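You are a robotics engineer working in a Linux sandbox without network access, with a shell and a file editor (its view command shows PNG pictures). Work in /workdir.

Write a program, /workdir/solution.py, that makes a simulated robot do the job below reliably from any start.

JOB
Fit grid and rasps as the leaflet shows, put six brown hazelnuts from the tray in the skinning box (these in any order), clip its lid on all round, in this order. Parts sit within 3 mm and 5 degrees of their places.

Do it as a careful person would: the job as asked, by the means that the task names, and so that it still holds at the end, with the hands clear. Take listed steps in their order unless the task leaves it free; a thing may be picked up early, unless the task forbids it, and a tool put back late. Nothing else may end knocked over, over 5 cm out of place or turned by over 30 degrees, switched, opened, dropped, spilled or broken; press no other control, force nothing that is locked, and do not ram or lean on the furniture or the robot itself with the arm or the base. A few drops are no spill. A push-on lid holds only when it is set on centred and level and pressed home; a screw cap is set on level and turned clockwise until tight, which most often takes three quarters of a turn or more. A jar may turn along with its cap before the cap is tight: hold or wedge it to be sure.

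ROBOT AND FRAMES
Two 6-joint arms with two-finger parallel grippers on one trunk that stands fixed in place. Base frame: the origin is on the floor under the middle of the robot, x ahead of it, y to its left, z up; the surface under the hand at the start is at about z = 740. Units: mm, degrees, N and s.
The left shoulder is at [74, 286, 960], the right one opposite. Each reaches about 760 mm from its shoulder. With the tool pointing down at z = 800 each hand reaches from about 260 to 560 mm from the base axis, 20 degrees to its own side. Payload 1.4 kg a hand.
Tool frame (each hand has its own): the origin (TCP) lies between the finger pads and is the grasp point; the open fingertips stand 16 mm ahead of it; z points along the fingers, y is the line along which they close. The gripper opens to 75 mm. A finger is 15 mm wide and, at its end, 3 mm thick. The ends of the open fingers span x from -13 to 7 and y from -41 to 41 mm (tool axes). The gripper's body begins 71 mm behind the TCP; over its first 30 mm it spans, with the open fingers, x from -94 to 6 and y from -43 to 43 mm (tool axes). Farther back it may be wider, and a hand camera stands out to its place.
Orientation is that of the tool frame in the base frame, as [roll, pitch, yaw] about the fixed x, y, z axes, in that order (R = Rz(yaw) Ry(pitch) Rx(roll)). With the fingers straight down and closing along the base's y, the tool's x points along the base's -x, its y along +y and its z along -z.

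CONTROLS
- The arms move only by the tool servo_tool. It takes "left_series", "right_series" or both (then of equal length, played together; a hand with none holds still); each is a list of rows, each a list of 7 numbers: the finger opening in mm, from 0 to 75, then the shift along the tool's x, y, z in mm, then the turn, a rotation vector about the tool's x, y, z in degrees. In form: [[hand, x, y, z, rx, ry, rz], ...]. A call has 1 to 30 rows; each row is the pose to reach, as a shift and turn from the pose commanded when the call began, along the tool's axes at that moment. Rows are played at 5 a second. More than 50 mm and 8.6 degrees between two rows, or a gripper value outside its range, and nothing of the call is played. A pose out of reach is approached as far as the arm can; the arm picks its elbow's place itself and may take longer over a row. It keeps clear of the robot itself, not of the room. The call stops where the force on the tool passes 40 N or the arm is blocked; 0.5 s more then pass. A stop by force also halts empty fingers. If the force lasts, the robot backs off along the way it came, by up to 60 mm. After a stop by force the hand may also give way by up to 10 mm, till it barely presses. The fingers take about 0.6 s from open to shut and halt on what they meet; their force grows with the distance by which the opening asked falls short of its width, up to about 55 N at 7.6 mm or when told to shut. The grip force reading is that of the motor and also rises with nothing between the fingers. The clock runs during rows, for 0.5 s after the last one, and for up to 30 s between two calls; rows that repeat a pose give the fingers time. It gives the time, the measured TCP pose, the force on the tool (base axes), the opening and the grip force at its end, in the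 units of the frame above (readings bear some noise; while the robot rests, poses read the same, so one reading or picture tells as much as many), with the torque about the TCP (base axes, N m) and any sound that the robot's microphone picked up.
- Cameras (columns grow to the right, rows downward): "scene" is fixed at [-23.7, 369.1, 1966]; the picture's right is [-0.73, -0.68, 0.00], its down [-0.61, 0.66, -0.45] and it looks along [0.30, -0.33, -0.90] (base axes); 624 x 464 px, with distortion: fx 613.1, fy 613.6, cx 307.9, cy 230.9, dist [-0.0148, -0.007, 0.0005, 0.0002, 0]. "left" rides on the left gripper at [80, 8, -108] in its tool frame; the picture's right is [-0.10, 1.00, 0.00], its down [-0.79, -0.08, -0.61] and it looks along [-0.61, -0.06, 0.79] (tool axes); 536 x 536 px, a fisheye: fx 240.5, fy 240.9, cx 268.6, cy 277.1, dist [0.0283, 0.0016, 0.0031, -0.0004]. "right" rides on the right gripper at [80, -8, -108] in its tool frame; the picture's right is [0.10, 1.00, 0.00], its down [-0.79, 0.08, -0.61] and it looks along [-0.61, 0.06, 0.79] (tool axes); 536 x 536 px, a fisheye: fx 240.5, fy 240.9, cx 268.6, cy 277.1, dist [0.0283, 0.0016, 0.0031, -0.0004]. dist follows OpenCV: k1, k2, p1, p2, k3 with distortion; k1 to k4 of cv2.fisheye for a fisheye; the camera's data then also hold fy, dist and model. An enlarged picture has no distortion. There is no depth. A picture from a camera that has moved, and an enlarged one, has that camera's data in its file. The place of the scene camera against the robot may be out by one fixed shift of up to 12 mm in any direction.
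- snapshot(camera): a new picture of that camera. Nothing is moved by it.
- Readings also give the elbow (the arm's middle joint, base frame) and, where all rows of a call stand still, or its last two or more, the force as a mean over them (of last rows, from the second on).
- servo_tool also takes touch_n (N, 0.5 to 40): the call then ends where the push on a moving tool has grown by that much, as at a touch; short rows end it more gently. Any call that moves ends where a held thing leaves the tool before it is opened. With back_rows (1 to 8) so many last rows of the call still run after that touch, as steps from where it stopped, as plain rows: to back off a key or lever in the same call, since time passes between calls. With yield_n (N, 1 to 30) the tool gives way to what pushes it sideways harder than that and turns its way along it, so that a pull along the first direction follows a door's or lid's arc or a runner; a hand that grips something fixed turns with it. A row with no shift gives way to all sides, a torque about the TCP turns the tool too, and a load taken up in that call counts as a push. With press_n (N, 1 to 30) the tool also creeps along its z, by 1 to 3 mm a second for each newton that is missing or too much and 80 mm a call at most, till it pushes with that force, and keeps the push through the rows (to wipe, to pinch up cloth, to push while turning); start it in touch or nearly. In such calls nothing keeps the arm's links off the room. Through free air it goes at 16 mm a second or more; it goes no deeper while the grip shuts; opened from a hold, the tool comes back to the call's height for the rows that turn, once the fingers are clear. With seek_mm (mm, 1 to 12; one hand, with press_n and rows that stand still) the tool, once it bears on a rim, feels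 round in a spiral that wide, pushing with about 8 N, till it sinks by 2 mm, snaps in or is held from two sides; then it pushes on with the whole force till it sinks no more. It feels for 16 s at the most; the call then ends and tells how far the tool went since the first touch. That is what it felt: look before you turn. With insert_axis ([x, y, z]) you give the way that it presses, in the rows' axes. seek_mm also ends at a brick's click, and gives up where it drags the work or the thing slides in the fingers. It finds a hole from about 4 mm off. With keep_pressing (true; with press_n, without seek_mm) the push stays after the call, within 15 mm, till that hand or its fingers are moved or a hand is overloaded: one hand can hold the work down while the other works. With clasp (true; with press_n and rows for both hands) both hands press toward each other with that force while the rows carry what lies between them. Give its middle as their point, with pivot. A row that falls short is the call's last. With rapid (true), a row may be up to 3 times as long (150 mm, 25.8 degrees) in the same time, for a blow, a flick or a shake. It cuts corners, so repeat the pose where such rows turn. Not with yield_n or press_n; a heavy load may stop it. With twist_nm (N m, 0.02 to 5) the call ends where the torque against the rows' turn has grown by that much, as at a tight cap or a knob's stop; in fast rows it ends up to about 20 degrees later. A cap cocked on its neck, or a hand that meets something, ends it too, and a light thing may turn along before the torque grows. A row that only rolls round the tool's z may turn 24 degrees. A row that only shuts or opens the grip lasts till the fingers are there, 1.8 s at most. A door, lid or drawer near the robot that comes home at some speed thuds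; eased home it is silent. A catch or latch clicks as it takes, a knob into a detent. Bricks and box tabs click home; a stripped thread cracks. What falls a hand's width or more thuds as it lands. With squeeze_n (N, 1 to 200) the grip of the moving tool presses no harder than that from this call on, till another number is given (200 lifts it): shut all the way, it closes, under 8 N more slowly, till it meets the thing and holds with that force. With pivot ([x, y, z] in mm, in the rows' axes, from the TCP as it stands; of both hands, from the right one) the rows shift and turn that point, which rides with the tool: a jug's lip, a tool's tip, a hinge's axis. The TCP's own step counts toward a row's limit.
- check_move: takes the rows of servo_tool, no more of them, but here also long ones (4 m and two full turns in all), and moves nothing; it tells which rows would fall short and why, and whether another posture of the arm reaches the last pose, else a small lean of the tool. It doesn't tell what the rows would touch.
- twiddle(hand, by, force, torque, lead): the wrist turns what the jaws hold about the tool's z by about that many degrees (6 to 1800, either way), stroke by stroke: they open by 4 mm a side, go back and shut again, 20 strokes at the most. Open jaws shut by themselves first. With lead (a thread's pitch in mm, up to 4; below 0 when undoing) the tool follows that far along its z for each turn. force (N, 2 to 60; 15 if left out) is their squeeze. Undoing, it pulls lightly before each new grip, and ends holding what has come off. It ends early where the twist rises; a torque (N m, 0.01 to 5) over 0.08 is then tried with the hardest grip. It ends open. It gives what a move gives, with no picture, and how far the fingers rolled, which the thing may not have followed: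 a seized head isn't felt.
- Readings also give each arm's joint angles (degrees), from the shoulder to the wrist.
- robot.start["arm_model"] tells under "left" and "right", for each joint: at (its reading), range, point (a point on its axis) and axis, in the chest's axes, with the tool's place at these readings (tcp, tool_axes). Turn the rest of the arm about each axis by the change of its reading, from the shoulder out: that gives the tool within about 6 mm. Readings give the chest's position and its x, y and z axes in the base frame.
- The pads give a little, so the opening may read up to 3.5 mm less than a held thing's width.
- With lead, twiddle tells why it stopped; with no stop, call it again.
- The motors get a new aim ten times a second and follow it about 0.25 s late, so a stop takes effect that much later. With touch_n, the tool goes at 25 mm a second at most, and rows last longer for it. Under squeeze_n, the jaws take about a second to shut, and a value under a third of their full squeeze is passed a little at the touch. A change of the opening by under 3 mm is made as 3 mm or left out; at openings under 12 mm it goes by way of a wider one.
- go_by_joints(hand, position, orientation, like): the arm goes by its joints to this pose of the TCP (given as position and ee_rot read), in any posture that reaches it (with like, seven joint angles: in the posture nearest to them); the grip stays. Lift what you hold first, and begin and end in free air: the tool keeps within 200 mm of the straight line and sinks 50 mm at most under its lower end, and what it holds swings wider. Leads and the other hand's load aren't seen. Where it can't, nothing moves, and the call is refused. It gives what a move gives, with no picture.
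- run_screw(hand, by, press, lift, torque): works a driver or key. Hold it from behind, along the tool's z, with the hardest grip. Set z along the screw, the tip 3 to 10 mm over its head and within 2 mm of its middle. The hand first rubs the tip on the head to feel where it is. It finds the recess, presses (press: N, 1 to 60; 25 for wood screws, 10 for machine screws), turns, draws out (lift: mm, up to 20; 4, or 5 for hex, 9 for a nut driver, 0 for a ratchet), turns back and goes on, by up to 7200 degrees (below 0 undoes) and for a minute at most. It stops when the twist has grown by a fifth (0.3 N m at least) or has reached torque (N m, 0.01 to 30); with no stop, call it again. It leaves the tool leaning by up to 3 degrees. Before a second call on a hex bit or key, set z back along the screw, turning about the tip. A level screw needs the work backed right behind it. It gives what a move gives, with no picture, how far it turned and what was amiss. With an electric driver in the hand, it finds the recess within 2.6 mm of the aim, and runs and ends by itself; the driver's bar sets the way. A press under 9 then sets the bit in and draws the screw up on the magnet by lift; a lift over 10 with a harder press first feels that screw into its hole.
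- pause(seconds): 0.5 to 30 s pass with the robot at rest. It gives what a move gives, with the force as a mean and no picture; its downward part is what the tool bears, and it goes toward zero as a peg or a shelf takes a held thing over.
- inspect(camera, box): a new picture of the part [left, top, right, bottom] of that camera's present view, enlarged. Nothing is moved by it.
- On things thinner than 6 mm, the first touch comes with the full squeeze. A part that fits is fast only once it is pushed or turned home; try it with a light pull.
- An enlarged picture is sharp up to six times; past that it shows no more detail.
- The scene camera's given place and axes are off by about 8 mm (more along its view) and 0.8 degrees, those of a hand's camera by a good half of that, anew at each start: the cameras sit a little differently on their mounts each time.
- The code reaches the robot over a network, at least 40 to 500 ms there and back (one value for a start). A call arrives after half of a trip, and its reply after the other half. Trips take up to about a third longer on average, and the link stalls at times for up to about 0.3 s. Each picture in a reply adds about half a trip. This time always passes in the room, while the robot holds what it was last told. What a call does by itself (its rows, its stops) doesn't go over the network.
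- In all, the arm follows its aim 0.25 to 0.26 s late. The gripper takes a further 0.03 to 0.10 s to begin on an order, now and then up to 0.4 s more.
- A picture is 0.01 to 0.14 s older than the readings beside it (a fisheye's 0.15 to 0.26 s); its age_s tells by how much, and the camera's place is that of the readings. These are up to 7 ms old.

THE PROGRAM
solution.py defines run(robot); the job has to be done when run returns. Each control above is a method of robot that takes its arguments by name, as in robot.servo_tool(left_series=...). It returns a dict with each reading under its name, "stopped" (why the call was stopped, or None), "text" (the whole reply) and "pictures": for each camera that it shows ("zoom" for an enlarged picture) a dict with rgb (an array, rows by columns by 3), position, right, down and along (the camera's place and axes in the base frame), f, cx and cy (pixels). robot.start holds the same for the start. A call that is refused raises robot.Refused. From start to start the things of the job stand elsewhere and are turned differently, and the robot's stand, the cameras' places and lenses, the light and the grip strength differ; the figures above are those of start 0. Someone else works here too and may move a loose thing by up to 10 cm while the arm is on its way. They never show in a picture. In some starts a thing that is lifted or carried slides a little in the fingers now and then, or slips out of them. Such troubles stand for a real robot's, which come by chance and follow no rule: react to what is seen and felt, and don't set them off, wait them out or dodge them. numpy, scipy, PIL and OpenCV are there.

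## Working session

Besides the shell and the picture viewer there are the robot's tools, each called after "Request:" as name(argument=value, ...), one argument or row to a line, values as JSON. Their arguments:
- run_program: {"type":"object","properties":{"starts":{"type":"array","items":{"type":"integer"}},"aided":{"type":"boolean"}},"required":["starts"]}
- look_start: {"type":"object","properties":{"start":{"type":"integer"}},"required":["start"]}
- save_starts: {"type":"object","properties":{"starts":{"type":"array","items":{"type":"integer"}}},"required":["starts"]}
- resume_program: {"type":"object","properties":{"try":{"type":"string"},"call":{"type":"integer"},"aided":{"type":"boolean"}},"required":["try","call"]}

Start 0 reads:
t: 0.0
left_position: [270.5, 34.3, 974.7]
left_ee_rot: [-179.6, 0.0, 179.9]
left_ft_force: [0.9, 0.6, -0.4]
left_wrist_torque: [0.02, 0.04, 0.0]
left_finger_gap: 75.0
left_grip_force: 0.1
left_joint angles: [46.1, 21.0, 0.0, 80.9, 77.9, 89.7, 46.0]
left_elbow: [138.8, 216.9, 1206.0]
right_position: [316.6, -237.2, 1024.3]
right_ee_rot: [179.6, 0.3, -180.0]
right_ft_force: [-0.5, -0.1, -0.5]
right_wrist_torque: [-0.01, 0.01, 0.02]
right_finger_gap: 75.0
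right_grip_force: 0.0
right_joint angles: [11.6, 8.0, 0.0, 85.9, 85.7, 89.7, 11.7]
right_elbow: [115.7, -288.8, 1221.1]
chest position: [0.0, 0.1, 960.1]
chest axes: [[1.0, 0.0, 0.0], [0.0, 1.0, 0.0], [0.0, 0.0, 1.0]]
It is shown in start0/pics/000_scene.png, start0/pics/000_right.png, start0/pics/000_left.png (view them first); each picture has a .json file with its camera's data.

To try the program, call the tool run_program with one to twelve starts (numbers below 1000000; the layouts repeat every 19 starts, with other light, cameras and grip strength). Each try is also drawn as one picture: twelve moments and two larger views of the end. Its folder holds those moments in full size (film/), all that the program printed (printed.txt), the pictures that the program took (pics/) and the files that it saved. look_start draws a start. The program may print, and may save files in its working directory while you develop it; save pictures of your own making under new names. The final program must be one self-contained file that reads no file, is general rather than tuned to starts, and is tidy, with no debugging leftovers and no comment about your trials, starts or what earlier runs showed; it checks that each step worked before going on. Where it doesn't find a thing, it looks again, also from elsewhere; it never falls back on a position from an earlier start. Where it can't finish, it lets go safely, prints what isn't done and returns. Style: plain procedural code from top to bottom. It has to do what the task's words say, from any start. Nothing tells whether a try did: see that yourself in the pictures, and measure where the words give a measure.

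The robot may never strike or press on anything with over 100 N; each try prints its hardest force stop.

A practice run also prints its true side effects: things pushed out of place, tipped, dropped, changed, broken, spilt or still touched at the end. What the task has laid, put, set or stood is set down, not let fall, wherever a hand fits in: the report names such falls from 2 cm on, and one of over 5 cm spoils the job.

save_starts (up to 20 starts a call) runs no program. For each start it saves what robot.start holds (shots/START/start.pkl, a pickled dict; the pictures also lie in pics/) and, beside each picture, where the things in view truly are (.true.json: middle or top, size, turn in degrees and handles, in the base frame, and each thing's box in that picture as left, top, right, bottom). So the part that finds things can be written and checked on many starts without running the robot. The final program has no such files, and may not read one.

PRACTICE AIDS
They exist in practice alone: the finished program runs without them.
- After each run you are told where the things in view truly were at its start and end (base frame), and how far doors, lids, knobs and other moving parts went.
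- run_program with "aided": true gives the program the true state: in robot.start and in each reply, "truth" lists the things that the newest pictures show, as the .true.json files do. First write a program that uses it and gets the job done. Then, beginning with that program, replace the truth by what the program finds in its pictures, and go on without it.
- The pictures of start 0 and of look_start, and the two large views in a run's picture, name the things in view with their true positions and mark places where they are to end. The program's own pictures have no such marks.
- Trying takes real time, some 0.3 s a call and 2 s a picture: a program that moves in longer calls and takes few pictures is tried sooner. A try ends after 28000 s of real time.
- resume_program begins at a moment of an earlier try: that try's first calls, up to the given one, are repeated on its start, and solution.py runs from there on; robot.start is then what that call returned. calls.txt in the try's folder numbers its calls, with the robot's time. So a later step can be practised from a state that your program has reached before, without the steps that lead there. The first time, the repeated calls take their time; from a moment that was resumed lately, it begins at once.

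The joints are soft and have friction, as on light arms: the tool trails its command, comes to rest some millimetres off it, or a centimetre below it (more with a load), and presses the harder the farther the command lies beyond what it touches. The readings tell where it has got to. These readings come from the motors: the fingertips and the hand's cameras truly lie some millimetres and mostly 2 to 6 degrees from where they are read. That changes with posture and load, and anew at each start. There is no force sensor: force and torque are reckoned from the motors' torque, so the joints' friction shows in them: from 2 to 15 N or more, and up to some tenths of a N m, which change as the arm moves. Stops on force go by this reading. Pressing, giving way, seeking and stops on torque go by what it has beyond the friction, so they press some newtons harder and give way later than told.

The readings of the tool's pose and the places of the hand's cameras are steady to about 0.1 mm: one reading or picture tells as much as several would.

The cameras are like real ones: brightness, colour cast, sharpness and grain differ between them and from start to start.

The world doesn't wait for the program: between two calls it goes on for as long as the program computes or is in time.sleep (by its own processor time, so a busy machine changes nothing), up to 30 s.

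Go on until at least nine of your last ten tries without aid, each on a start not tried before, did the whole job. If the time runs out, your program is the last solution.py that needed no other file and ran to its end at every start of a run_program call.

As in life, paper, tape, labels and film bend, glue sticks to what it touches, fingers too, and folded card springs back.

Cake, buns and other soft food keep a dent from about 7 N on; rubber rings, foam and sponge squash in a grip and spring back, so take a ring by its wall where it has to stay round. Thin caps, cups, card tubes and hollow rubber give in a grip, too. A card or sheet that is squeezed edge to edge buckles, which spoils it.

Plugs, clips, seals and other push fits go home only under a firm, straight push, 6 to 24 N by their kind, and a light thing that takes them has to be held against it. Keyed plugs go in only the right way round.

```bash
cd /workdir; ls -laR . | head -50; cat start0/pics/*.json; nproc; free -g; python3 -c "import cv2,scipy,numpy;print(cv2.__version__,scipy.__version__,numpy.__version__)"; pip list 2>/dev/null
```

```text
.:
total 16
drwxr-xr-x  4 agent agent 4096 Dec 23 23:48 .
drwxr-xr-x 22 root  root  4096 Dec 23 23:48 ..
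drwxr-xr-x  2 agent agent 4096 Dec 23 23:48 pics
drwxr-xr-x  3 agent agent 4096 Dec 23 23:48 start0

./pics:
total 8
drwxr-xr-x 2 agent agent 4096 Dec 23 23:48 .
drwxr-xr-x 4 agent agent 4096 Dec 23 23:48 ..

./start0:
total 12
drwxr-xr-x 3 agent agent 4096 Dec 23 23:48 .
drwxr-xr-x 4 agent agent 4096 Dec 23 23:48 ..
drwxr-xr-x 2 agent agent 4096 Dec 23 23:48 pics

./start0/pics:
total 1180
drwxr-xr-x 2 agent agent   4096 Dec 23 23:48 .
drwxr-xr-x 3 agent agent   4096 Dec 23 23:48 ..
-rw-r--r-- 1 agent agent    273 Jan  1  1970 000_left.json
-rw-r--r-- 1 agent agent 367639 Jan  1  1970 000_left.png
-rw-r--r-- 1 agent agent    271 Jan  1  1970 000_right.json
-rw-r--r-- 1 agent agent 396653 Jan  1  1970 000_right.png
-rw-r--r-- 1 agent agent    274 Jan  1  1970 000_scene.json
-rw-r--r-- 1 agent agent 421618 Jan  1  1970 000_scene.png
{"position": [191.1, 43.7, 1082.5], "right": [0.0971, 0.9953, -0.0072], "down": [0.7871, -0.0724, 0.6126], "along": [0.6092, -0.0651, -0.7905], "f": 240.5, "cx": 268.6, "cy": 277.1, "fy": 240.9, "dist": [0.0283, 0.0016, 0.0031, -0.0004], "model": "fisheye", "age_s": 0.238}{"position": [235.3, -246.1, 1131.2], "right": [-0.0985, 0.9951, 0.0066], "down": [0.7831, 0.0734, 0.6176], "along": [0.614, 0.066, -0.7865], "f": 240.5, "cx": 268.6, "cy": 277.1, "fy": 240.9, "dist": [0.0283, 0.0016, 0.0031, -0.0004], "model": "fisheye", "age_s": 0.162}{"position": [-23.7, 369.1, 1966.0], "right": [-0.7334, -0.6798, 0.0], "down": [-0.6086, 0.6565, -0.4457], "along": [0.303, -0.3269, -0.8952], "f": 613.1, "cx": 307.9, "cy": 230.9, "fy": 613.6, "dist": [-0.0148, -0.007, 0.0005, 0.0002, 0], "model": "radial", "age_s": 0.023}2
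               total        used        free      shared  buff/cache   available
Mem:               3           0           3           0           0           3
Swap:              0           0           0
4.12.0 1.16.1 2.3.5
```

View /workdir/start0/pics/000_scene.png

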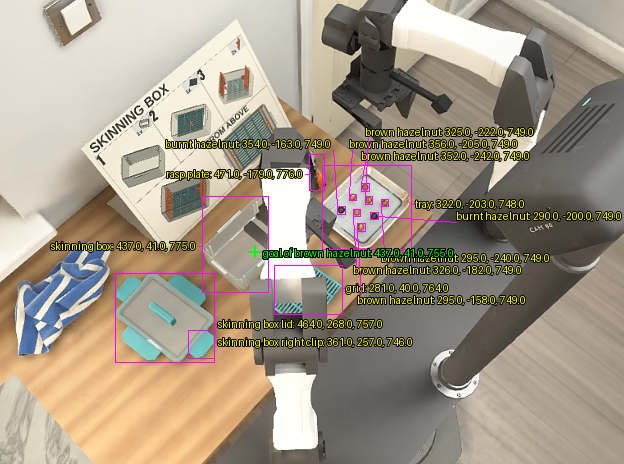

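View /workdir/start0/pics/000_right.png

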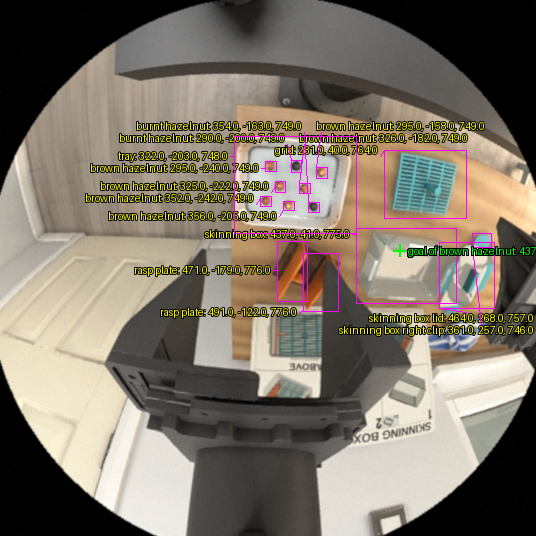

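View /workdir/start0/pics/000_left.png

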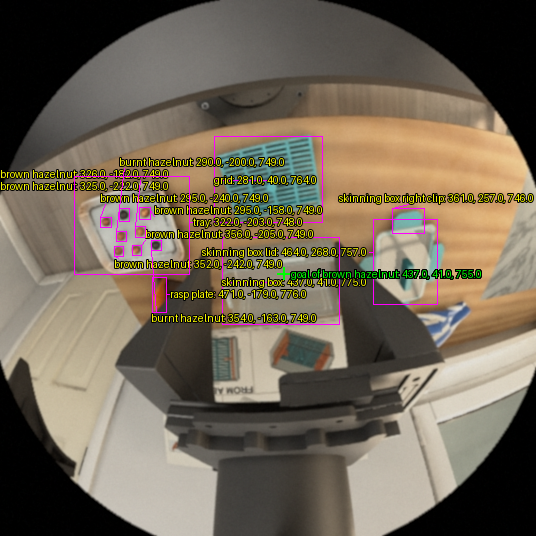

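Request:
save_starts(
  starts=[0,1,2,3,4,5,6,7,8,9,10,11,12,13,14,15,16,17,18],
)

```text
shots/0: start.pkl, pics/000_scene.true.json, pics/000_right.true.json, pics/000_left.true.json
shots/1: start.pkl, pics/000_scene.true.json, pics/000_right.true.json, pics/000_left.true.json
shots/2: start.pkl, pics/000_scene.true.json, pics/000_right.true.json, pics/000_left.true.json
shots/3: start.pkl, pics/000_scene.true.json, pics/000_right.true.json, pics/000_left.true.json
shots/4: start.pkl, pics/000_scene.true.json, pics/000_right.true.json, pics/000_left.true.json
shots/5: start.pkl, pics/000_scene.true.json, pics/000_right.true.json, pics/000_left.true.json
shots/6: start.pkl, pics/000_scene.true.json, pics/000_right.true.json, pics/000_left.true.json
shots/7: start.pkl, pics/000_scene.true.json, pics/000_right.true.json, pics/000_left.true.json
shots/8: start.pkl, pics/000_scene.true.json, pics/000_right.true.json, pics/000_left.true.json
shots/9: start.pkl, pics/000_scene.true.json, pics/000_right.true.json, pics/000_left.true.json
shots/10: start.pkl, pics/000_scene.true.json, pics/000_right.true.json, pics/000_left.true.json
shots/11: start.pkl, pics/000_scene.true.json, pics/000_right.true.json, pics/000_left.true.json
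shots/12: start.pkl, pics/000_scene.true.json, pics/000_right.true.json, pics/000_left.true.json
shots/13: start.pkl, pics/000_scene.true.json, pics/000_right.true.json, pics/000_left.true.json
shots/14: start.pkl, pics/000_scene.true.json, pics/000_right.true.json, pics/000_left.true.json
shots/15: start.pkl, pics/000_scene.true.json, pics/000_right.true.json, pics/000_left.true.json
shots/16: start.pkl, pics/000_scene.true.json, pics/000_right.true.json, pics/000_left.true.json
shots/17: start.pkl, pics/000_scene.true.json, pics/000_right.true.json, pics/000_left.true.json
shots/18: start.pkl, pics/000_scene.true.json, pics/000_right.true.json, pics/000_left.true.json
```

```bash
cd /workdir; ls -R shots/0; cat shots/0/pics/000_right.true.json; echo; cat shots/0/pics/000_scene.true.json; python3 -c "
import pickle,pprint
d=pickle.load(open('shots/0/start.pkl','rb'))
for k,v in d.items():
    if k=='pictures':
        for c,p in v.items(): print(c,{a:(b if a!='rgb' else b.shape) for a,b in p.items()})
    else: print(k, v)
"
```

```text
shots/0:
pics
start.pkl

shots/0/pics:
000_left.json
000_left.png
000_left.true.json
000_right.json
000_right.png
000_right.true.json
000_scene.json
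000_scene.png
000_scene.true.json
{"time_s": 0.0, "things": [{"name": "skinning box", "centre": [437.0, 41.0, 775.0], "size": [181.0, 121.0, 70.0], "yaw": -90.0, "tilt": 0, "foot_top_z": [740.0, 810.0], "box": [356, 228, 456, 303]}, {"name": "grid", "centre": [281.0, 40.0, 764.0], "size": [126.0, 101.0, 48.0], "yaw": -85.0, "tilt": 0, "foot_top_z": [740.0, 788.0], "box": [384, 150, 466, 218]}, {"name": "rasp plate", "centre": [491.0, -122.0, 776.0], "size": [24.0, 102.0, 56.0], "yaw": -110.0, "tilt": 0, "foot_top_z": [748.0, 804.0], "box": [303, 253, 338, 311]}, {"name": "rasp plate", "centre": [471.0, -179.0, 776.0], "size": [24.0, 102.0, 56.0], "yaw": -110.0, "tilt": 0, "foot_top_z": [748.0, 804.0], "box": [277, 241, 307, 301]}, {"name": "brown hazelnut", "centre": [352.0, -242.0, 749.0], "size": [17.0, 16.0, 16.0], "yaw": 151.0, "tilt": 26, "foot_top_z": [738.0, 760.0], "box": [260, 196, 271, 206]}, {"name": "skinning box inside", "top": [437.0, 41.0, 755.0], "size": [136.0, 104.0], "yaw": -90.0}, {"name": "brown hazelnut", "centre": [295.0, -240.0, 749.0], "size": [17.0, 16.0, 16.0], "yaw": 16.0, "tilt": 26, "foot_top_z": [737.0, 760.0], "box": [265, 161, 276, 171]}, {"name": "brown hazelnut", "centre": [356.0, -205.0, 749.0], "size": [17.0, 16.0, 16.0], "yaw": -100.0, "tilt": 26, "foot_top_z": [738.0, 760.0], "box": [283, 201, 294, 210]}, {"name": "brown hazelnut", "centre": [325.0, -222.0, 749.0], "size": [17.0, 16.0, 16.0], "yaw": 127.0, "tilt": 26, "foot_top_z": [738.0, 760.0], "box": [275, 181, 285, 192]}, {"name": "brown hazelnut", "centre": [326.0, -182.0, 749.0], "size": [17.0, 16.0, 16.0], "yaw": -63.0, "tilt": 26, "foot_top_z": [738.0, 760.0], "box": [299, 183, 310, 193]}, {"name": "brown hazelnut", "centre": [295.0, -158.0, 749.0], "size": [17.0, 16.0, 16.0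], "yaw": 124.0, "tilt": 26, "foot_top_z": [738.0, 760.0], "box": [316, 167, 327, 178]}, {"name": "skinning box lid", "centre": [464.0, 268.0, 757.0], "size": [179.0, 119.0, 34.0], "yaw": -174.0, "tilt": 0, "foot_top_z": [740.0, 774.0], "box": [439, 242, 494, 308]}, {"name": "burnt hazelnut", "centre": [290.0, -200.0, 749.0], "size": [17.0, 16.0, 16.0], "yaw": 179.0, "tilt": 26, "foot_top_z": [737.0, 760.0], "box": [291, 160, 301, 172]}, {"name": "tray", "centre": [322.0, -203.0, 748.0], "size": [180.0, 150.0, 16.0], "yaw": -90.0, "tilt": 0, "foot_top_z": [740.0, 756.0], "box": [234, 136, 356, 233]}, {"name": "burnt hazelnut", "centre": [354.0, -163.0, 749.0], "size": [17.0, 16.0, 16.0], "yaw": -116.0, "tilt": 26, "foot_top_z": [738.0, 760.0], "box": [308, 202, 319, 212]}, {"name": "skinning box right clip", "centre": [361.0, 257.0, 746.0], "handles": [[351.0, 256.0, 746.0]], "moves": "turns", "axis": [0.1, -0.99, 0.0], "pivot": [372.0, 258.0, 746.0], "now": 0.0, "shut_open": [0.0, 90.0], "box": [472, 233, 491, 247]}]}
{"time_s": 0.0, "things": [{"name": "skinning box", "centre": [437.0, 41.0, 775.0], "size": [181.0, 121.0, 70.0], "yaw": -90.0, "tilt": 0, "foot_top_z": [740.0, 810.0], "box": [202, 196, 268, 292]}, {"name": "grid", "centre": [281.0, 40.0, 764.0], "size": [126.0, 101.0, 48.0], "yaw": -85.0, "tilt": 0, "foot_top_z": [740.0, 788.0], "box": [274, 265, 342, 314]}, {"name": "rasp plate", "centre": [491.0, -122.0, 776.0], "size": [24.0, 102.0, 56.0], "yaw": -110.0, "tilt": 0, "foot_top_z": [748.0, 804.0]}, {"name": "rasp plate", "centre": [471.0, -179.0, 776.0], "size": [24.0, 102.0, 56.0], "yaw": -110.0, "tilt": 0, "foot_top_z": [748.0, 804.0], "box": [309, 154, 324, 190]}, {"name": "brown hazelnut", "centre": [352.0, -242.0, 749.0], "size": [17.0, 16.0, 16.0],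 "yaw": 151.0, "tilt": 26, "foot_top_z": [738.0, 760.0], "box": [361, 183, 369, 191]}, {"name": "skinning box inside", "top": [437.0, 41.0, 755.0], "size": [136.0, 104.0], "yaw": -90.0}, {"name": "brown hazelnut", "centre": [295.0, -240.0, 749.0], "size": [17.0, 16.0, 16.0], "yaw": 16.0, "tilt": 26, "foot_top_z": [737.0, 760.0], "box": [381, 199, 388, 206]}, {"name": "brown hazelnut", "centre": [356.0, -205.0, 749.0], "size": [17.0, 16.0, 16.0], "yaw": -100.0, "tilt": 26, "foot_top_z": [738.0, 760.0], "box": [349, 194, 356, 200]}, {"name": "brown hazelnut", "centre": [325.0, -222.0, 749.0], "size": [17.0, 16.0, 16.0], "yaw": 127.0, "tilt": 26, "foot_top_z": [738.0, 760.0], "box": [365, 196, 372, 204]}, {"name": "brown hazelnut", "centre": [326.0, -182.0, 749.0], "size": [17.0, 16.0, 16.0], "yaw": -63.0, "tilt": 26, "foot_top_z": [738.0, 760.0], "box": [353, 209, 360, 216]}, {"name": "brown hazelnut", "centre": [295.0, -158.0, 749.0], "size": [17.0, 16.0, 16.0], "yaw": 124.0, "tilt": 26, "foot_top_z": [738.0, 760.0], "box": [357, 223, 365, 231]}, {"name": "skinning box lid", "centre": [464.0, 268.0, 757.0], "size": [179.0, 119.0, 34.0], "yaw": -174.0, "tilt": 0, "foot_top_z": [740.0, 774.0], "box": [115, 273, 214, 362]}, {"name": "burnt hazelnut", "centre": [290.0, -200.0, 749.0], "size": [17.0, 16.0, 16.0], "yaw": 179.0, "tilt": 26, "foot_top_z": [737.0, 760.0], "box": [370, 212, 378, 219]}, {"name": "tray", "centre": [322.0, -203.0, 748.0], "size": [180.0, 150.0, 16.0], "yaw": -90.0, "tilt": 0, "foot_top_z": [740.0, 756.0], "box": [322, 165, 411, 249]}, {"name": "burnt hazelnut", "centre": [354.0, -163.0, 749.0], "size": [17.0, 16.0, 16.0], "yaw": -116.0, "tilt": 26, "foot_top_z": [738.0, 760.0], "box": [337, 206, 345, 214]}, {"name": "skinning box right clip", "centre":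 [361.0, 257.0, 746.0], "handles": [[351.0, 256.0, 746.0]], "moves": "turns", "axis": [0.1, -0.99, 0.0], "pivot": [372.0, 258.0, 746.0], "now": 0.0, "shut_open": [0.0, 90.0], "box": [188, 330, 214, 358]}]}stopped None
text t: 0.0
left_position: [270.5, 34.3, 974.7]
left_ee_rot: [-179.6, 0.0, 179.9]
left_ft_force: [0.9, 0.6, -0.4]
left_wrist_torque: [0.02, 0.04, 0.0]
left_finger_gap: 75.0
left_grip_force: 0.1
left_joint angles: [46.1, 21.0, 0.0, 80.9, 77.9, 89.7, 46.0]
left_elbow: [138.8, 216.9, 1206.0]
right_position: [316.6, -237.2, 1024.3]
right_ee_rot: [179.6, 0.3, -180.0]
right_ft_force: [-0.5, -0.1, -0.5]
right_wrist_torque: [-0.01, 0.01, 0.02]
right_finger_gap: 75.0
right_grip_force: 0.0
right_joint angles: [11.6, 8.0, 0.0, 85.9, 85.7, 89.7, 11.7]
right_elbow: [115.7, -288.8, 1221.1]
chest position: [0.0, 0.1, 960.1]
chest axes: [[1.0, 0.0, 0.0], [0.0, 1.0, 0.0], [0.0, 0.0, 1.0]]
t 0.0
left_position [270.5, 34.3, 974.7]
left_ee_rot [-179.6, 0.0, 179.9]
left_ft_force [0.9, 0.6, -0.4]
left_wrist_torque [0.02, 0.04, 0.0]
left_finger_gap 75.0
left_grip_force 0.1
left_joint angles [46.1, 21.0, 0.0, 80.9, 77.9, 89.7, 46.0]
left_elbow [138.8, 216.9, 1206.0]
right_position [316.6, -237.2, 1024.3]
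right_ee_rot [179.6, 0.3, -180.0]
right_ft_force [-0.5, -0.1, -0.5]
right_wrist_torque [-0.01, 0.01, 0.02]
right_finger_gap 75.0
right_grip_force 0.0
right_joint angles [11.6, 8.0, 0.0, 85.9, 85.7, 89.7, 11.7]
right_elbow [115.7, -288.8, 1221.1]
chest position [0.0, 0.1, 960.1]
chest axes [[1.0, 0.0, 0.0], [0.0, 1.0, 0.0], [0.0, 0.0, 1.0]]
scene {'position': array([ -23.7,  369.1, 1966. ]), 'right': array([-0.7334, -0.6798,  0.    ]), 'down': array([-0.6086,  0.6565, -0.4457]), 'along': array([ 0.303 , -0.3269, -0.8952]), 'f': 613.1, 'cx': 307.9, 'cy': 230.9, 'fy': 613.6, 'dist': array([-0.0148, -0.007 ,  0.0005,  0.0002,  0.    ]), 'model': 'radial', 'age_s': 0.023, 'rgb': (464, 624, 3)}
right {'position': array([ 235.3, -246.1, 1131.2]), 'right': array([-0.0985,  0.9951,  0.0066]), 'down': array([0.7831, 0.0734, 0.6176]), 'along': array([ 0.614 ,  0.066 , -0.7865]), 'f': 240.5, 'cx': 268.6, 'cy': 277.1, 'fy': 240.9, 'dist': array([ 0.0283,  0.0016,  0.0031, -0.0004]), 'model': 'fisheye', 'age_s': 0.162, 'rgb': (536, 536, 3)}
left {'position': array([ 191.1,   43.7, 1082.5]), 'right': array([ 0.0971,  0.9953, -0.0072]), 'down': array([ 0.7871, -0.0724,  0.6126]), 'along': array([ 0.6092, -0.0651, -0.7905]), 'f': 240.5, 'cx': 268.6, 'cy': 277.1, 'fy': 240.9, 'dist': array([ 0.0283,  0.0016,  0.0031, -0.0004]), 'model': 'fisheye', 'age_s': 0.238, 'rgb': (536, 536, 3)}
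arm_model {'left': {'at': [46.09, 20.99, 0.0, 80.86, 77.86, 89.68, 46.0], 'range': [[-148.0, 173.0], [-88.0, 118.0], [0.0, 0.0], [2.0, 175.0], [-88.0, 88.0], [2.0, 178.0], [-118.0, 118.0]], 'point': [[60.0, 300.0, -40.9], [73.9, 285.6, 0.0], [73.9, 285.6, 0.0], [139.4, 217.5, 246.5], [314.3, 35.8, 254.9], [341.9, 7.1, 181.1], [314.5, 35.3, 145.6]], 'axis': [[0.0, 0.0, -1.0], [0.7204, 0.6935, 0.0], [0.0, 0.0, 0.0], [0.7204, 0.6935, 0.0], [0.7204, 0.6935, 0.0], [0.6935, -0.7204, 0.0052], [0.0004, 0.0076, 1.0]], 'slides': [False, False, False, False, False, False, False], 'tcp': [270.5, 34.4, 14.7], 'tool_axes': [[-1.0, 0.0016, 0.0004], [0.0016, 1.0, -0.0076], [-0.0004, -0.0076, -1.0]]}, 'right': {'at': [11.64, 8.01, 0.0, 85.85, 85.74, 89.7, 11.68], 'range': [[-148.0, 173.0], [-88.0, 118.0], [0.0, 0.0], [2.0, 175.0], [-88.0, 88.0], [2.0, 178.0], [-118.0, 118.0]], 'point': [[60.0, -300.0, -40.9], [79.6, -295.9, 0.0], [79.6, -295.9, 0.0], [115.6, -288.5, 261.4], [359.0, -238.4, 304.8], [398.2, -230.4, 231.1], [359.7, -238.1, 195.5]], 'axis': [[0.0, 0.0, 1.0], [-0.2017, 0.9795, 0.0], [0.0, 0.0, 0.0], [-0.2017, 0.9795, 0.0], [-0.2017, 0.9795, 0.0], [-0.9794, -0.2017, -0.0071], [0.0058, 0.0066, -1.0]], 'slides': [False, False, False, False, False, False, False], 'tcp': [316.5, -237.2, 64.2], 'tool_axes': [[-1.0, 0.0008, -0.0058], [0.0008, 1.0, 0.0066], [0.0058, 0.0066, -1.0]]}}
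```

```bash
cd /workdir; mkdir -p v; cat > show.py <<'E'
import pickle,json,numpy as np,cv2
from PIL import Image
for s in range(19):
    T={}
    for c in ['scene','left','right']:
        for t in json.load(open(f'shots/{s}/pics/000_{c}.true.json'))['things']:
            T[(t['name'],tuple(t.get('centre',t.get('top'))))]=t
    d=pickle.load(open(f'shots/{s}/start.pkl','rb'))
    print('---',s,d['left_position'],d['right_position'],d['chest position'],d['pictures']['scene']['position'],d['pictures']['scene']['along'],d['pictures']['left']['f'])
    nb=sum(1 for k in T if k[0]=='brown hazelnut');nu=sum(1 for k in T if k[0]=='burnt hazelnut')
    print('  nuts',nb,nu,set(tuple(t['size']) for k,t in T.items() if 'nut' in k[0]))
    for k,t in sorted(T.items()):
        if 'nut' in k[0]: continue
        print('  ',k[0],k[1],t.get('size'),t.get('yaw'),t.get('foot_top_z'),t.get('pivot',''),t.get('now',''))
ims=[pickle.load(open(f'shots/{s}/start.pkl','rb'))['pictures']['scene']['rgb'] for s in range(19)]
for j in range(0,19,6):
    g=ims[j:j+6]
    while len(g)<6:g.append(ims[0]*0)
    Image.fromarray(np.vstack([np.hstack(g[:3]),np.hstack(g[3:])])).save(f'v/m{j}.png')
E
python3 show.py
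```

```text
--- 0 [270.5, 34.3, 974.7] [316.6, -237.2, 1024.3] [0.0, 0.1, 960.1] [ -23.7  369.1 1966. ] [ 0.303  -0.3269 -0.8952] 240.5
  nuts 6 2 {(17.0, 16.0, 16.0)}
   grid (281.0, 40.0, 764.0) [126.0, 101.0, 48.0] -85.0 [740.0, 788.0]  
   rasp plate (471.0, -179.0, 776.0) [24.0, 102.0, 56.0] -110.0 [748.0, 804.0]  
   rasp plate (491.0, -122.0, 776.0) [24.0, 102.0, 56.0] -110.0 [748.0, 804.0]  
   skinning box (437.0, 41.0, 775.0) [181.0, 121.0, 70.0] -90.0 [740.0, 810.0]  
   skinning box inside (437.0, 41.0, 755.0) [136.0, 104.0] -90.0 None  
   skinning box lid (464.0, 268.0, 757.0) [179.0, 119.0, 34.0] -174.0 [740.0, 774.0]  
   skinning box right clip (361.0, 257.0, 746.0) None None None [372.0, 258.0, 746.0] 0.0
   tray (322.0, -203.0, 748.0) [180.0, 150.0, 16.0] -90.0 [740.0, 756.0]  
--- 1 [263.8, 68.1, 974.3] [324.9, -224.7, 1015.8] [0.3, 0.2, 959.9] [  66.3  691.8 1402. ] [ 0.2595 -0.7    -0.6653] 240.5
  nuts 6 2 {(17.0, 16.0, 16.0)}
   grid (296.0, 96.0, 764.0) [126.0, 101.0, 48.0] -172.0 [740.0, 788.0]  
   rasp plate (482.0, -162.0, 776.0) [24.0, 102.0, 56.0] -90.0 [748.0, 804.0]  
   rasp plate (482.0, -102.0, 776.0) [24.0, 102.0, 56.0] -90.0 [748.0, 804.0]  
   skinning box (485.0, 71.0, 775.0) [181.0, 121.0, 70.0] -88.0 [740.0, 810.0]  
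   skinning box back clip (325.0, 284.0, 746.0) None None None [334.0, 290.0, 746.0] 0.0
   skinning box inside (485.0, 71.0, 755.0) [136.0, 104.0] -88.0 None  
   skinning box lid (389.0, 319.0, 757.0) [179.0, 119.0, 34.0] 118.0 [740.0, 774.0]  
   tray (305.0, -142.0, 748.0) [180.0, 150.0, 16.0] -85.0 [740.0, 756.0]  
--- 2 [317.3, 101.9, 975.2] [327.7, -220.5, 999.0] [-0.1, 0.1, 960.0] [  72.8  724.7 1412.8] [ 0.2676 -0.6893 -0.6732] 240.5
  nuts 6 2 {(17.0, 16.0, 16.0)}
   grid (330.0, 64.0, 764.0) [126.0, 101.0, 48.0] -102.0 [740.0, 788.0]  
   rasp plate (532.0, -182.0, 776.0) [24.0, 102.0, 56.0] -88.0 [748.0, 804.0]  
   rasp plate (555.0, -237.0, 776.0) [24.0, 102.0, 56.0] 79.0 [748.0, 804.0]  
   skinning box (503.0, 54.0, 775.0) [181.0, 121.0, 70.0] 77.0 [740.0, 810.0]  
   skinning box inside (503.0, 54.0, 755.0) [136.0, 104.0] 77.0 None  
   skinning box left clip (435.0, 206.0, 746.0) None None None [431.0, 216.0, 746.0] 0.0
   skinning box lid (398.0, 302.0, 757.0) [179.0, 119.0, 34.0] 111.0 [740.0, 774.0]  
   tray (353.0, -185.0, 748.0) [180.0, 150.0, 16.0] -92.0 [740.0, 756.0]  
--- 3 [264.7, 67.1, 974.4] [283.8, -174.7, 1027.5] [0.2, 0.0, 960.1] [ 277.1 -743.9 1424.6] [ 0.1776  0.7316 -0.6582] 240.5
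  nuts 6 2 {(17.0, 16.0, 16.0)}
   grid (415.0, 7.0, 764.0) [126.0, 101.0, 48.0] 3.0 [740.0, 788.0]  
   rasp plate (622.0, -336.0, 749.0) [24.0, 102.0, 56.0] 119.0 [723.0, 774.0]  
   rasp plate (643.0, -199.0, 768.0) [24.0, 102.0, 56.0] 2.0 [740.0, 796.0]  
   skinning box (578.0, -32.0, 775.0) [181.0, 121.0, 70.0] -82.0 [740.0, 810.0]  
   skinning box inside (578.0, -32.0, 755.0) [136.0, 104.0] -82.0 None  
   skinning box lid (528.0, 199.0, 757.0) [179.0, 119.0, 34.0] -119.0 [740.0, 774.0]  
   skinning box right clip (479.0, 108.0, 746.0) None None None [484.0, 117.0, 746.0] 0.0
   tray (392.0, -173.0, 748.0) [180.0, 150.0, 16.0] 103.0 [740.0, 756.0]  
--- 4 [292.8, 411.1, 972.4] [218.3, -504.6, 1006.3] [0.1, -0.1, 959.9] [ 282.9 -656.  1576.4] [ 0.2489  0.5997 -0.7605] 240.5
  nuts 6 0 {(17.0, 16.0, 16.0)}
   grid (388.0, 24.0, 764.0) [126.0, 101.0, 48.0] 58.0 [740.0, 788.0]  
   rasp plate (561.0, -183.0, 776.0) [24.0, 102.0, 56.0] -112.0 [748.0, 804.0]  
   rasp plate (631.0, -283.0, 768.0) [24.0, 102.0, 56.0] 8.0 [740.0, 796.0]  
   skinning box (583.0, -22.0, 775.0) [181.0, 121.0, 70.0] -87.0 [740.0, 810.0]  
   skinning box back clip (412.0, 316.0, 746.0) None None None [420.0, 308.0, 746.0] 0.0
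   skinning box front clip (511.0, 207.0, 746.0) None None None [504.0, 215.0, 746.0] 0.0
   skinning box inside (583.0, -22.0, 755.0) [136.0, 104.0] -87.0 None  
   skinning box left clip (385.0, 192.0, 746.0) None None None [393.0, 200.0, 746.0] 0.0
   skinning box lid (462.0, 262.0, 757.0) [179.0, 119.0, 34.0] 42.0 [740.0, 774.0]  
   skinning box right clip (538.0, 331.0, 746.0) None None None [530.0, 324.0, 746.0] 0.0
--- 5 [292.8, 414.8, 971.0] [319.3, -231.6, 973.8] [-0.0, -0.0, 960.0] [ 261.9  166.2 1746.9] [ 0.1902 -0.2545 -0.9482] 240.5
  nuts 6 2 {(17.0, 16.0, 16.0)}
   grid (442.0, 63.0, 764.0) [126.0, 101.0, 48.0] -143.0 [740.0, 788.0]  
   rasp plate (649.0, -188.0, 768.0) [24.0, 102.0, 56.0] 93.0 [740.0, 796.0]  
   rasp plate (650.0, -285.0, 776.0) [24.0, 102.0, 56.0] -86.0 [748.0, 804.0]  
   skinning box (609.0, -21.0, 775.0) [181.0, 121.0, 70.0] -94.0 [740.0, 810.0]  
   skinning box front clip (495.0, 351.0, 746.0) None None None [500.0, 341.0, 746.0] 0.0
   skinning box inside (609.0, -21.0, 755.0) [136.0, 104.0] -94.0 None  
   skinning box lid (525.0, 284.0, 757.0) [179.0, 119.0, 34.0] -156.0 [740.0, 774.0]  
   tray (475.0, -234.0, 748.0) [180.0, 150.0, 16.0] 5.0 [740.0, 756.0]  
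--- 6 [270.9, 26.6, 974.1] [273.4, -283.1, 1004.3] [-0.2, 0.0, 960.0] [-270.6  864.6 1493.1] [ 0.4792 -0.7081 -0.5186] 240.5
  nuts 6 2 {(17.0, 16.0, 16.0)}
   grid (285.0, -59.0, 764.0) [126.0, 101.0, 48.0] -176.0 [740.0, 788.0]  
   rasp plate (464.0, -190.0, 768.0) [24.0, 102.0, 56.0] 111.0 [740.0, 796.0]  
   rasp plate (475.0, -320.0, 768.0) [24.0, 102.0, 56.0] 88.0 [740.0, 796.0]  
   skinning box (438.0, -22.0, 775.0) [181.0, 121.0, 70.0] -95.0 [740.0, 810.0]  
   skinning box inside (438.0, -22.0, 755.0) [136.0, 104.0] -95.0 None  
   skinning box lid (420.0, 217.0, 757.0) [179.0, 119.0, 34.0] -125.0 [740.0, 774.0]  
   skinning box right clip (360.0, 132.0, 746.0) None None None [366.0, 141.0, 746.0] 0.0
   tray (300.0, -236.0, 748.0) [180.0, 150.0, 16.0] -90.0 [740.0, 756.0]  
--- 7 [273.0, -8.6, 975.5] [306.7, -310.1, 975.0] [0.0, -0.1, 959.8] [  22.2  399.9 2011.6] [ 0.2144 -0.3583 -0.9086] 240.5
  nuts 6 2 {(17.0, 16.0, 16.0)}
   grid (334.0, 91.0, 764.0) [126.0, 101.0, 48.0] -24.0 [740.0, 788.0]  
   plate rack (498.0, -249.0, 759.0) [110.0, 80.0, 38.0] -113.0 [740.0, 778.0]  
   rasp plate (281.0, -78.0, 768.0) [24.0, 102.0, 56.0] -14.0 [740.0, 796.0]  
   rasp plate (487.0, -275.0, 776.0) [24.0, 102.0, 56.0] -113.0 [748.0, 804.0]  
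   skinning box (435.0, -76.0, 775.0) [181.0, 121.0, 70.0] -1.0 [740.0, 810.0]  
   skinning box inside (435.0, -76.0, 755.0) [136.0, 104.0] -1.0 None  
   skinning box lid (382.0, 259.0, 757.0) [179.0, 119.0, 34.0] -14.0 [740.0, 774.0]  
   tray (307.0, -254.0, 748.0) [180.0, 150.0, 16.0] -86.0 [740.0, 756.0]  
--- 8 [269.5, -44.0, 976.0] [301.9, -367.6, 1002.9] [0.1, -0.0, 959.9] [  66.9 -188.2 1687.8] [ 0.256   0.0763 -0.9636] 240.5
  nuts 6 2 {(17.0, 16.0, 16.0)}
   grid (288.0, -99.0, 764.0) [126.0, 101.0, 48.0] -105.0 [740.0, 788.0]  
   rasp plate (465.0, -223.0, 768.0) [24.0, 102.0, 56.0] -81.0 [740.0, 796.0]  
   rasp plate (474.0, -330.0, 776.0) [24.0, 102.0, 56.0] -88.0 [748.0, 804.0]  
   skinning box (463.0, -83.0, 775.0) [181.0, 121.0, 70.0] 74.0 [740.0, 810.0]  
   skinning box inside (463.0, -83.0, 755.0) [136.0, 104.0] 74.0 None  
   skinning box lid (328.0, 214.0, 757.0) [179.0, 119.0, 34.0] -120.0 [740.0, 774.0]  
   skinning box right clip (277.0, 124.0, 746.0) None None None [282.0, 134.0, 746.0] 0.0
   tray (299.0, -308.0, 748.0) [180.0, 150.0, 16.0] -88.0 [740.0, 756.0]  
--- 9 [274.4, -1.6, 969.9] [265.3, -292.3, 1012.7] [-0.2, 0.0, 960.1] [ 181.   717.  1103.7] [ 0.2316 -0.916  -0.3275] 240.5
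  nuts 6 1 {(17.0, 16.0, 16.0)}
   grid (343.0, -80.0, 764.0) [126.0, 101.0, 48.0] -86.0 [740.0, 788.0]  
   rasp plate (515.0, -249.0, 776.0) [24.0, 102.0, 56.0] -86.0 [748.0, 804.0]  
   rasp plate (520.0, -309.0, 776.0) [24.0, 102.0, 56.0] -86.0 [748.0, 804.0]  
   skinning box (506.0, -85.0, 775.0) [181.0, 121.0, 70.0] -79.0 [740.0, 810.0]  
   skinning box back clip (340.0, 173.0, 746.0) None None None [350.0, 169.0, 746.0] 0.0
   skinning box inside (506.0, -85.0, 755.0) [136.0, 104.0] -79.0 None  
   skinning box left clip (375.0, 51.0, 746.0) None None None [379.0, 61.0, 746.0] 0.0
   skinning box lid (409.0, 149.0, 757.0) [179.0, 119.0, 34.0] 71.0 [740.0, 774.0]  
   tray (356.0, -306.0, 748.0) [180.0, 150.0, 16.0] -92.0 [740.0, 756.0]  
--- 10 [295.7, 154.2, 975.0] [264.0, -69.7, 975.0] [0.1, -0.1, 960.1] [ -26.9  703.  1414.6] [ 0.3603 -0.6448 -0.6741] 240.5
  nuts 6 2 {(17.0, 16.0, 16.0)}
   grid (353.0, 195.0, 764.0) [126.0, 101.0, 48.0] 100.0 [740.0, 788.0]  
   rasp plate (403.0, 90.0, 768.0) [24.0, 102.0, 56.0] 86.0 [740.0, 796.0]  
   rasp plate (504.0, -52.0, 776.0) [24.0, 102.0, 56.0] 45.0 [748.0, 804.0]  
   skinning box (537.0, 106.0, 775.0) [181.0, 121.0, 70.0] -90.0 [740.0, 810.0]  
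   skinning box back clip (362.0, 308.0, 746.0) None None None [366.0, 319.0, 746.0] 0.0
   skinning box inside (537.0, 106.0, 755.0) [136.0, 104.0] -90.0 None  
   skinning box lid (390.0, 377.0, 757.0) [179.0, 119.0, 34.0] 158.0 [740.0, 774.0]  
   tray (351.0, -85.0, 748.0) [180.0, 150.0, 16.0] -95.0 [740.0, 756.0]  
--- 11 [304.8, 134.5, 975.2] [318.2, -100.1, 974.6] [0.1, -0.0, 960.1] [ 259.9  813.8 1408.9] [ 0.172  -0.7428 -0.647 ] 240.5
  nuts 6 2 {(17.0, 16.0, 16.0)}
   grid (373.0, 156.0, 764.0) [126.0, 101.0, 48.0] -92.0 [740.0, 788.0]  
   plate rack (578.0, -108.0, 759.0) [110.0, 80.0, 38.0] -94.0 [740.0, 778.0]  
   rasp plate (576.0, -136.0, 776.0) [24.0, 102.0, 56.0] -94.0 [748.0, 804.0]  
   rasp plate (592.0, -6.0, 756.0) [24.0, 102.0, 56.0] -94.0 [740.0, 772.0]  
   skinning box (531.0, 155.0, 775.0) [181.0, 121.0, 70.0] -69.0 [740.0, 810.0]  
   skinning box inside (531.0, 155.0, 755.0) [136.0, 104.0] -69.0 None  
   skinning box lid (551.0, 380.0, 757.0) [179.0, 119.0, 34.0] -81.0 [740.0, 774.0]  
   tray (419.0, -88.0, 748.0) [180.0, 150.0, 16.0] -98.0 [740.0, 756.0]  
--- 12 [297.1, 405.9, 973.2] [326.3, -222.2, 975.1] [0.0, 0.0, 959.9] [ 137.  -675.9 1409.4] [ 0.3783  0.6293 -0.6789] 240.5
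  nuts 6 2 {(17.0, 16.0, 16.0)}
   grid (417.0, 54.0, 764.0) [126.0, 101.0, 48.0] -101.0 [740.0, 788.0]  
   rasp plate (607.0, -163.0, 776.0) [24.0, 102.0, 56.0] -100.0 [748.0, 804.0]  
   rasp plate (640.0, -326.0, 768.0) [24.0, 102.0, 56.0] -82.0 [740.0, 796.0]  
   skinning box (572.0, -30.0, 775.0) [181.0, 121.0, 70.0] 85.0 [740.0, 810.0]  
   skinning box inside (572.0, -30.0, 755.0) [136.0, 104.0] 85.0 None  
   skinning box lid (476.0, 251.0, 757.0) [179.0, 119.0, 34.0] 116.0 [740.0, 774.0]  
   skinning box right clip (431.0, 344.0, 746.0) None None None [436.0, 334.0, 746.0] 0.0
   tray (396.0, -225.0, 748.0) [180.0, 150.0, 16.0] -92.0 [740.0, 756.0]  
--- 13 [271.2, 34.2, 974.4] [307.5, -247.7, 974.2] [-0.1, -0.0, 960.0] [-508.8 1648.5 2020.9] [ 0.3825 -0.7461 -0.545 ] 240.5
  nuts 6 2 {(17.0, 16.0, 16.0)}
   grid (297.0, 22.0, 764.0) [126.0, 101.0, 48.0] 78.0 [740.0, 788.0]  
   rasp plate (473.0, -226.0, 776.0) [24.0, 102.0, 56.0] -100.0 [748.0, 804.0]  
   rasp plate (484.0, -167.0, 776.0) [24.0, 102.0, 56.0] -100.0 [748.0, 804.0]  
   skinning box (447.0, 30.0, 775.0) [181.0, 121.0, 70.0] -89.0 [740.0, 810.0]  
   skinning box inside (447.0, 30.0, 755.0) [136.0, 104.0] -89.0 None  
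   skinning box left clip (357.0, 192.0, 746.0) None None None [364.0, 201.0, 746.0] 0.0
   skinning box lid (419.0, 275.0, 757.0) [179.0, 119.0, 34.0] 53.0 [740.0, 774.0]  
   tray (291.0, -223.0, 748.0) [180.0, 150.0, 16.0] -173.0 [740.0, 756.0]  
--- 14 [307.8, 127.2, 1006.0] [303.6, -140.7, 975.4] [-0.1, 0.1, 959.9] [ 138.2  628.4 1559.5] [ 0.2075 -0.5349 -0.819 ] 240.5
  nuts 6 2 {(17.0, 16.0, 16.0)}
   grid (326.0, 177.0, 764.0) [126.0, 101.0, 48.0] -165.0 [740.0, 788.0]  
   plate rack (537.0, -76.0, 759.0) [110.0, 80.0, 38.0] -89.0 [740.0, 778.0]  
   rasp plate (526.0, -172.0, 768.0) [24.0, 102.0, 56.0] 74.0 [740.0, 796.0]  
   rasp plate (536.0, -44.0, 776.0) [24.0, 102.0, 56.0] -89.0 [748.0, 804.0]  
   skinning box (487.0, 126.0, 775.0) [181.0, 121.0, 70.0] -98.0 [740.0, 810.0]  
   skinning box inside (487.0, 126.0, 755.0) [136.0, 104.0] -98.0 None  
   skinning box lid (456.0, 370.0, 757.0) [179.0, 119.0, 34.0] 158.0 [740.0, 774.0]  
   tray (350.0, -85.0, 748.0) [180.0, 150.0, 16.0] -90.0 [740.0, 756.0]  
--- 15 [294.2, 157.8, 1001.8] [304.5, -134.8, 1002.7] [-0.1, -0.1, 960.0] [ -76.2  979.9 1643.6] [ 0.3254 -0.6838 -0.653 ] 240.5
  nuts 6 2 {(17.0, 16.0, 16.0)}
   grid (537.0, 314.0, 764.0) [126.0, 101.0, 48.0] 75.0 [740.0, 788.0]  
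   rasp plate (529.0, -39.0, 776.0) [24.0, 102.0, 56.0] -80.0 [748.0, 804.0]  
   rasp plate (555.0, -155.0, 768.0) [24.0, 102.0, 56.0] -79.0 [740.0, 796.0]  
   skinning box (550.0, 98.0, 775.0) [181.0, 121.0, 70.0] -91.0 [740.0, 810.0]  
   skinning box inside (550.0, 98.0, 755.0) [136.0, 104.0] -91.0 None  
   skinning box lid (348.0, 344.0, 757.0) [179.0, 119.0, 34.0] -123.0 [740.0, 774.0]  
   skinning box right clip (291.0, 258.0, 746.0) None None None [297.0, 267.0, 746.0] 0.0
   tray (357.0, -83.0, 748.0) [180.0, 150.0, 16.0] -83.0 [740.0, 756.0]  
--- 16 [320.3, 98.2, 975.1] [343.8, -194.8, 974.7] [0.0, -0.0, 959.9] [ 123.9  791.1 1387.9] [ 0.1868 -0.7535 -0.6303] 240.5
  nuts 6 2 {(17.0, 16.0, 16.0)}
   grid (290.0, 73.0, 764.0) [126.0, 101.0, 48.0] -109.0 [740.0, 788.0]  
   plate rack (469.0, -104.0, 759.0) [110.0, 80.0, 38.0] -82.0 [740.0, 778.0]  
   rasp plate (465.0, -72.0, 776.0) [24.0, 102.0, 56.0] -82.0 [748.0, 804.0]  
   rasp plate (491.0, -236.0, 768.0) [24.0, 102.0, 56.0] 113.0 [740.0, 796.0]  
   skinning box (445.0, 82.0, 775.0) [181.0, 121.0, 70.0] -92.0 [740.0, 810.0]  
   skinning box inside (445.0, 82.0, 755.0) [136.0, 104.0] -92.0 None  
   skinning box lid (437.0, 334.0, 757.0) [179.0, 119.0, 34.0] 127.0 [740.0, 774.0]  
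   tray (299.0, -127.0, 748.0) [180.0, 150.0, 16.0] -88.0 [740.0, 756.0]  
--- 17 [268.9, 49.7, 1007.7] [316.0, -234.7, 973.8] [0.2, 0.0, 959.9] [ 164.7  726.1 1322. ] [ 0.2764 -0.7837 -0.5562] 240.5
  nuts 6 2 {(17.0, 16.0, 16.0)}
   grid (376.0, -75.0, 764.0) [126.0, 101.0, 48.0] -177.0 [740.0, 788.0]  
   rasp plate (583.0, -194.0, 776.0) [24.0, 102.0, 56.0] -85.0 [748.0, 804.0]  
   rasp plate (584.0, -236.0, 776.0) [24.0, 102.0, 56.0] 100.0 [748.0, 804.0]  
   skinning box (525.0, -15.0, 775.0) [181.0, 121.0, 70.0] -86.0 [740.0, 810.0]  
   skinning box back clip (417.0, 213.0, 746.0) None None None [427.0, 218.0, 746.0] 0.0
   skinning box inside (525.0, -15.0, 755.0) [136.0, 104.0] -86.0 None  
   skinning box lid (485.0, 242.0, 757.0) [179.0, 119.0, 34.0] 113.0 [740.0, 774.0]  
   tray (427.0, -245.0, 748.0) [180.0, 150.0, 16.0] -89.0 [740.0, 756.0]  
--- 18 [300.5, 396.4, 971.5] [315.9, -236.7, 1021.5] [-0.0, 0.1, 960.0] [ -68.1 -954.7 1584.9] [ 0.4614  0.6631 -0.5894] 240.5
  nuts 6 2 {(17.0, 16.0, 16.0)}
   grid (407.0, -19.0, 764.0) [126.0, 101.0, 48.0] -111.0 [740.0, 788.0]  
   rasp plate (571.0, -193.0, 776.0) [24.0, 102.0, 56.0] -90.0 [748.0, 804.0]  
   rasp plate (630.0, -314.0, 752.0) [24.0, 102.0, 56.0] -27.0 [740.0, 764.0]  
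   skinning box (554.0, -36.0, 775.0) [181.0, 121.0, 70.0] -90.0 [740.0, 810.0]  
   skinning box front clip (437.0, 244.0, 746.0) None None None [442.0, 234.0, 746.0] 0.0
   skinning box inside (554.0, -36.0, 755.0) [136.0, 104.0] -90.0 None  
   skinning box lid (466.0, 176.0, 757.0) [179.0, 119.0, 34.0] -157.0 [740.0, 774.0]  
   tray (396.0, -236.0, 748.0) [180.0, 150.0, 16.0] -91.0 [740.0, 756.0]  
```

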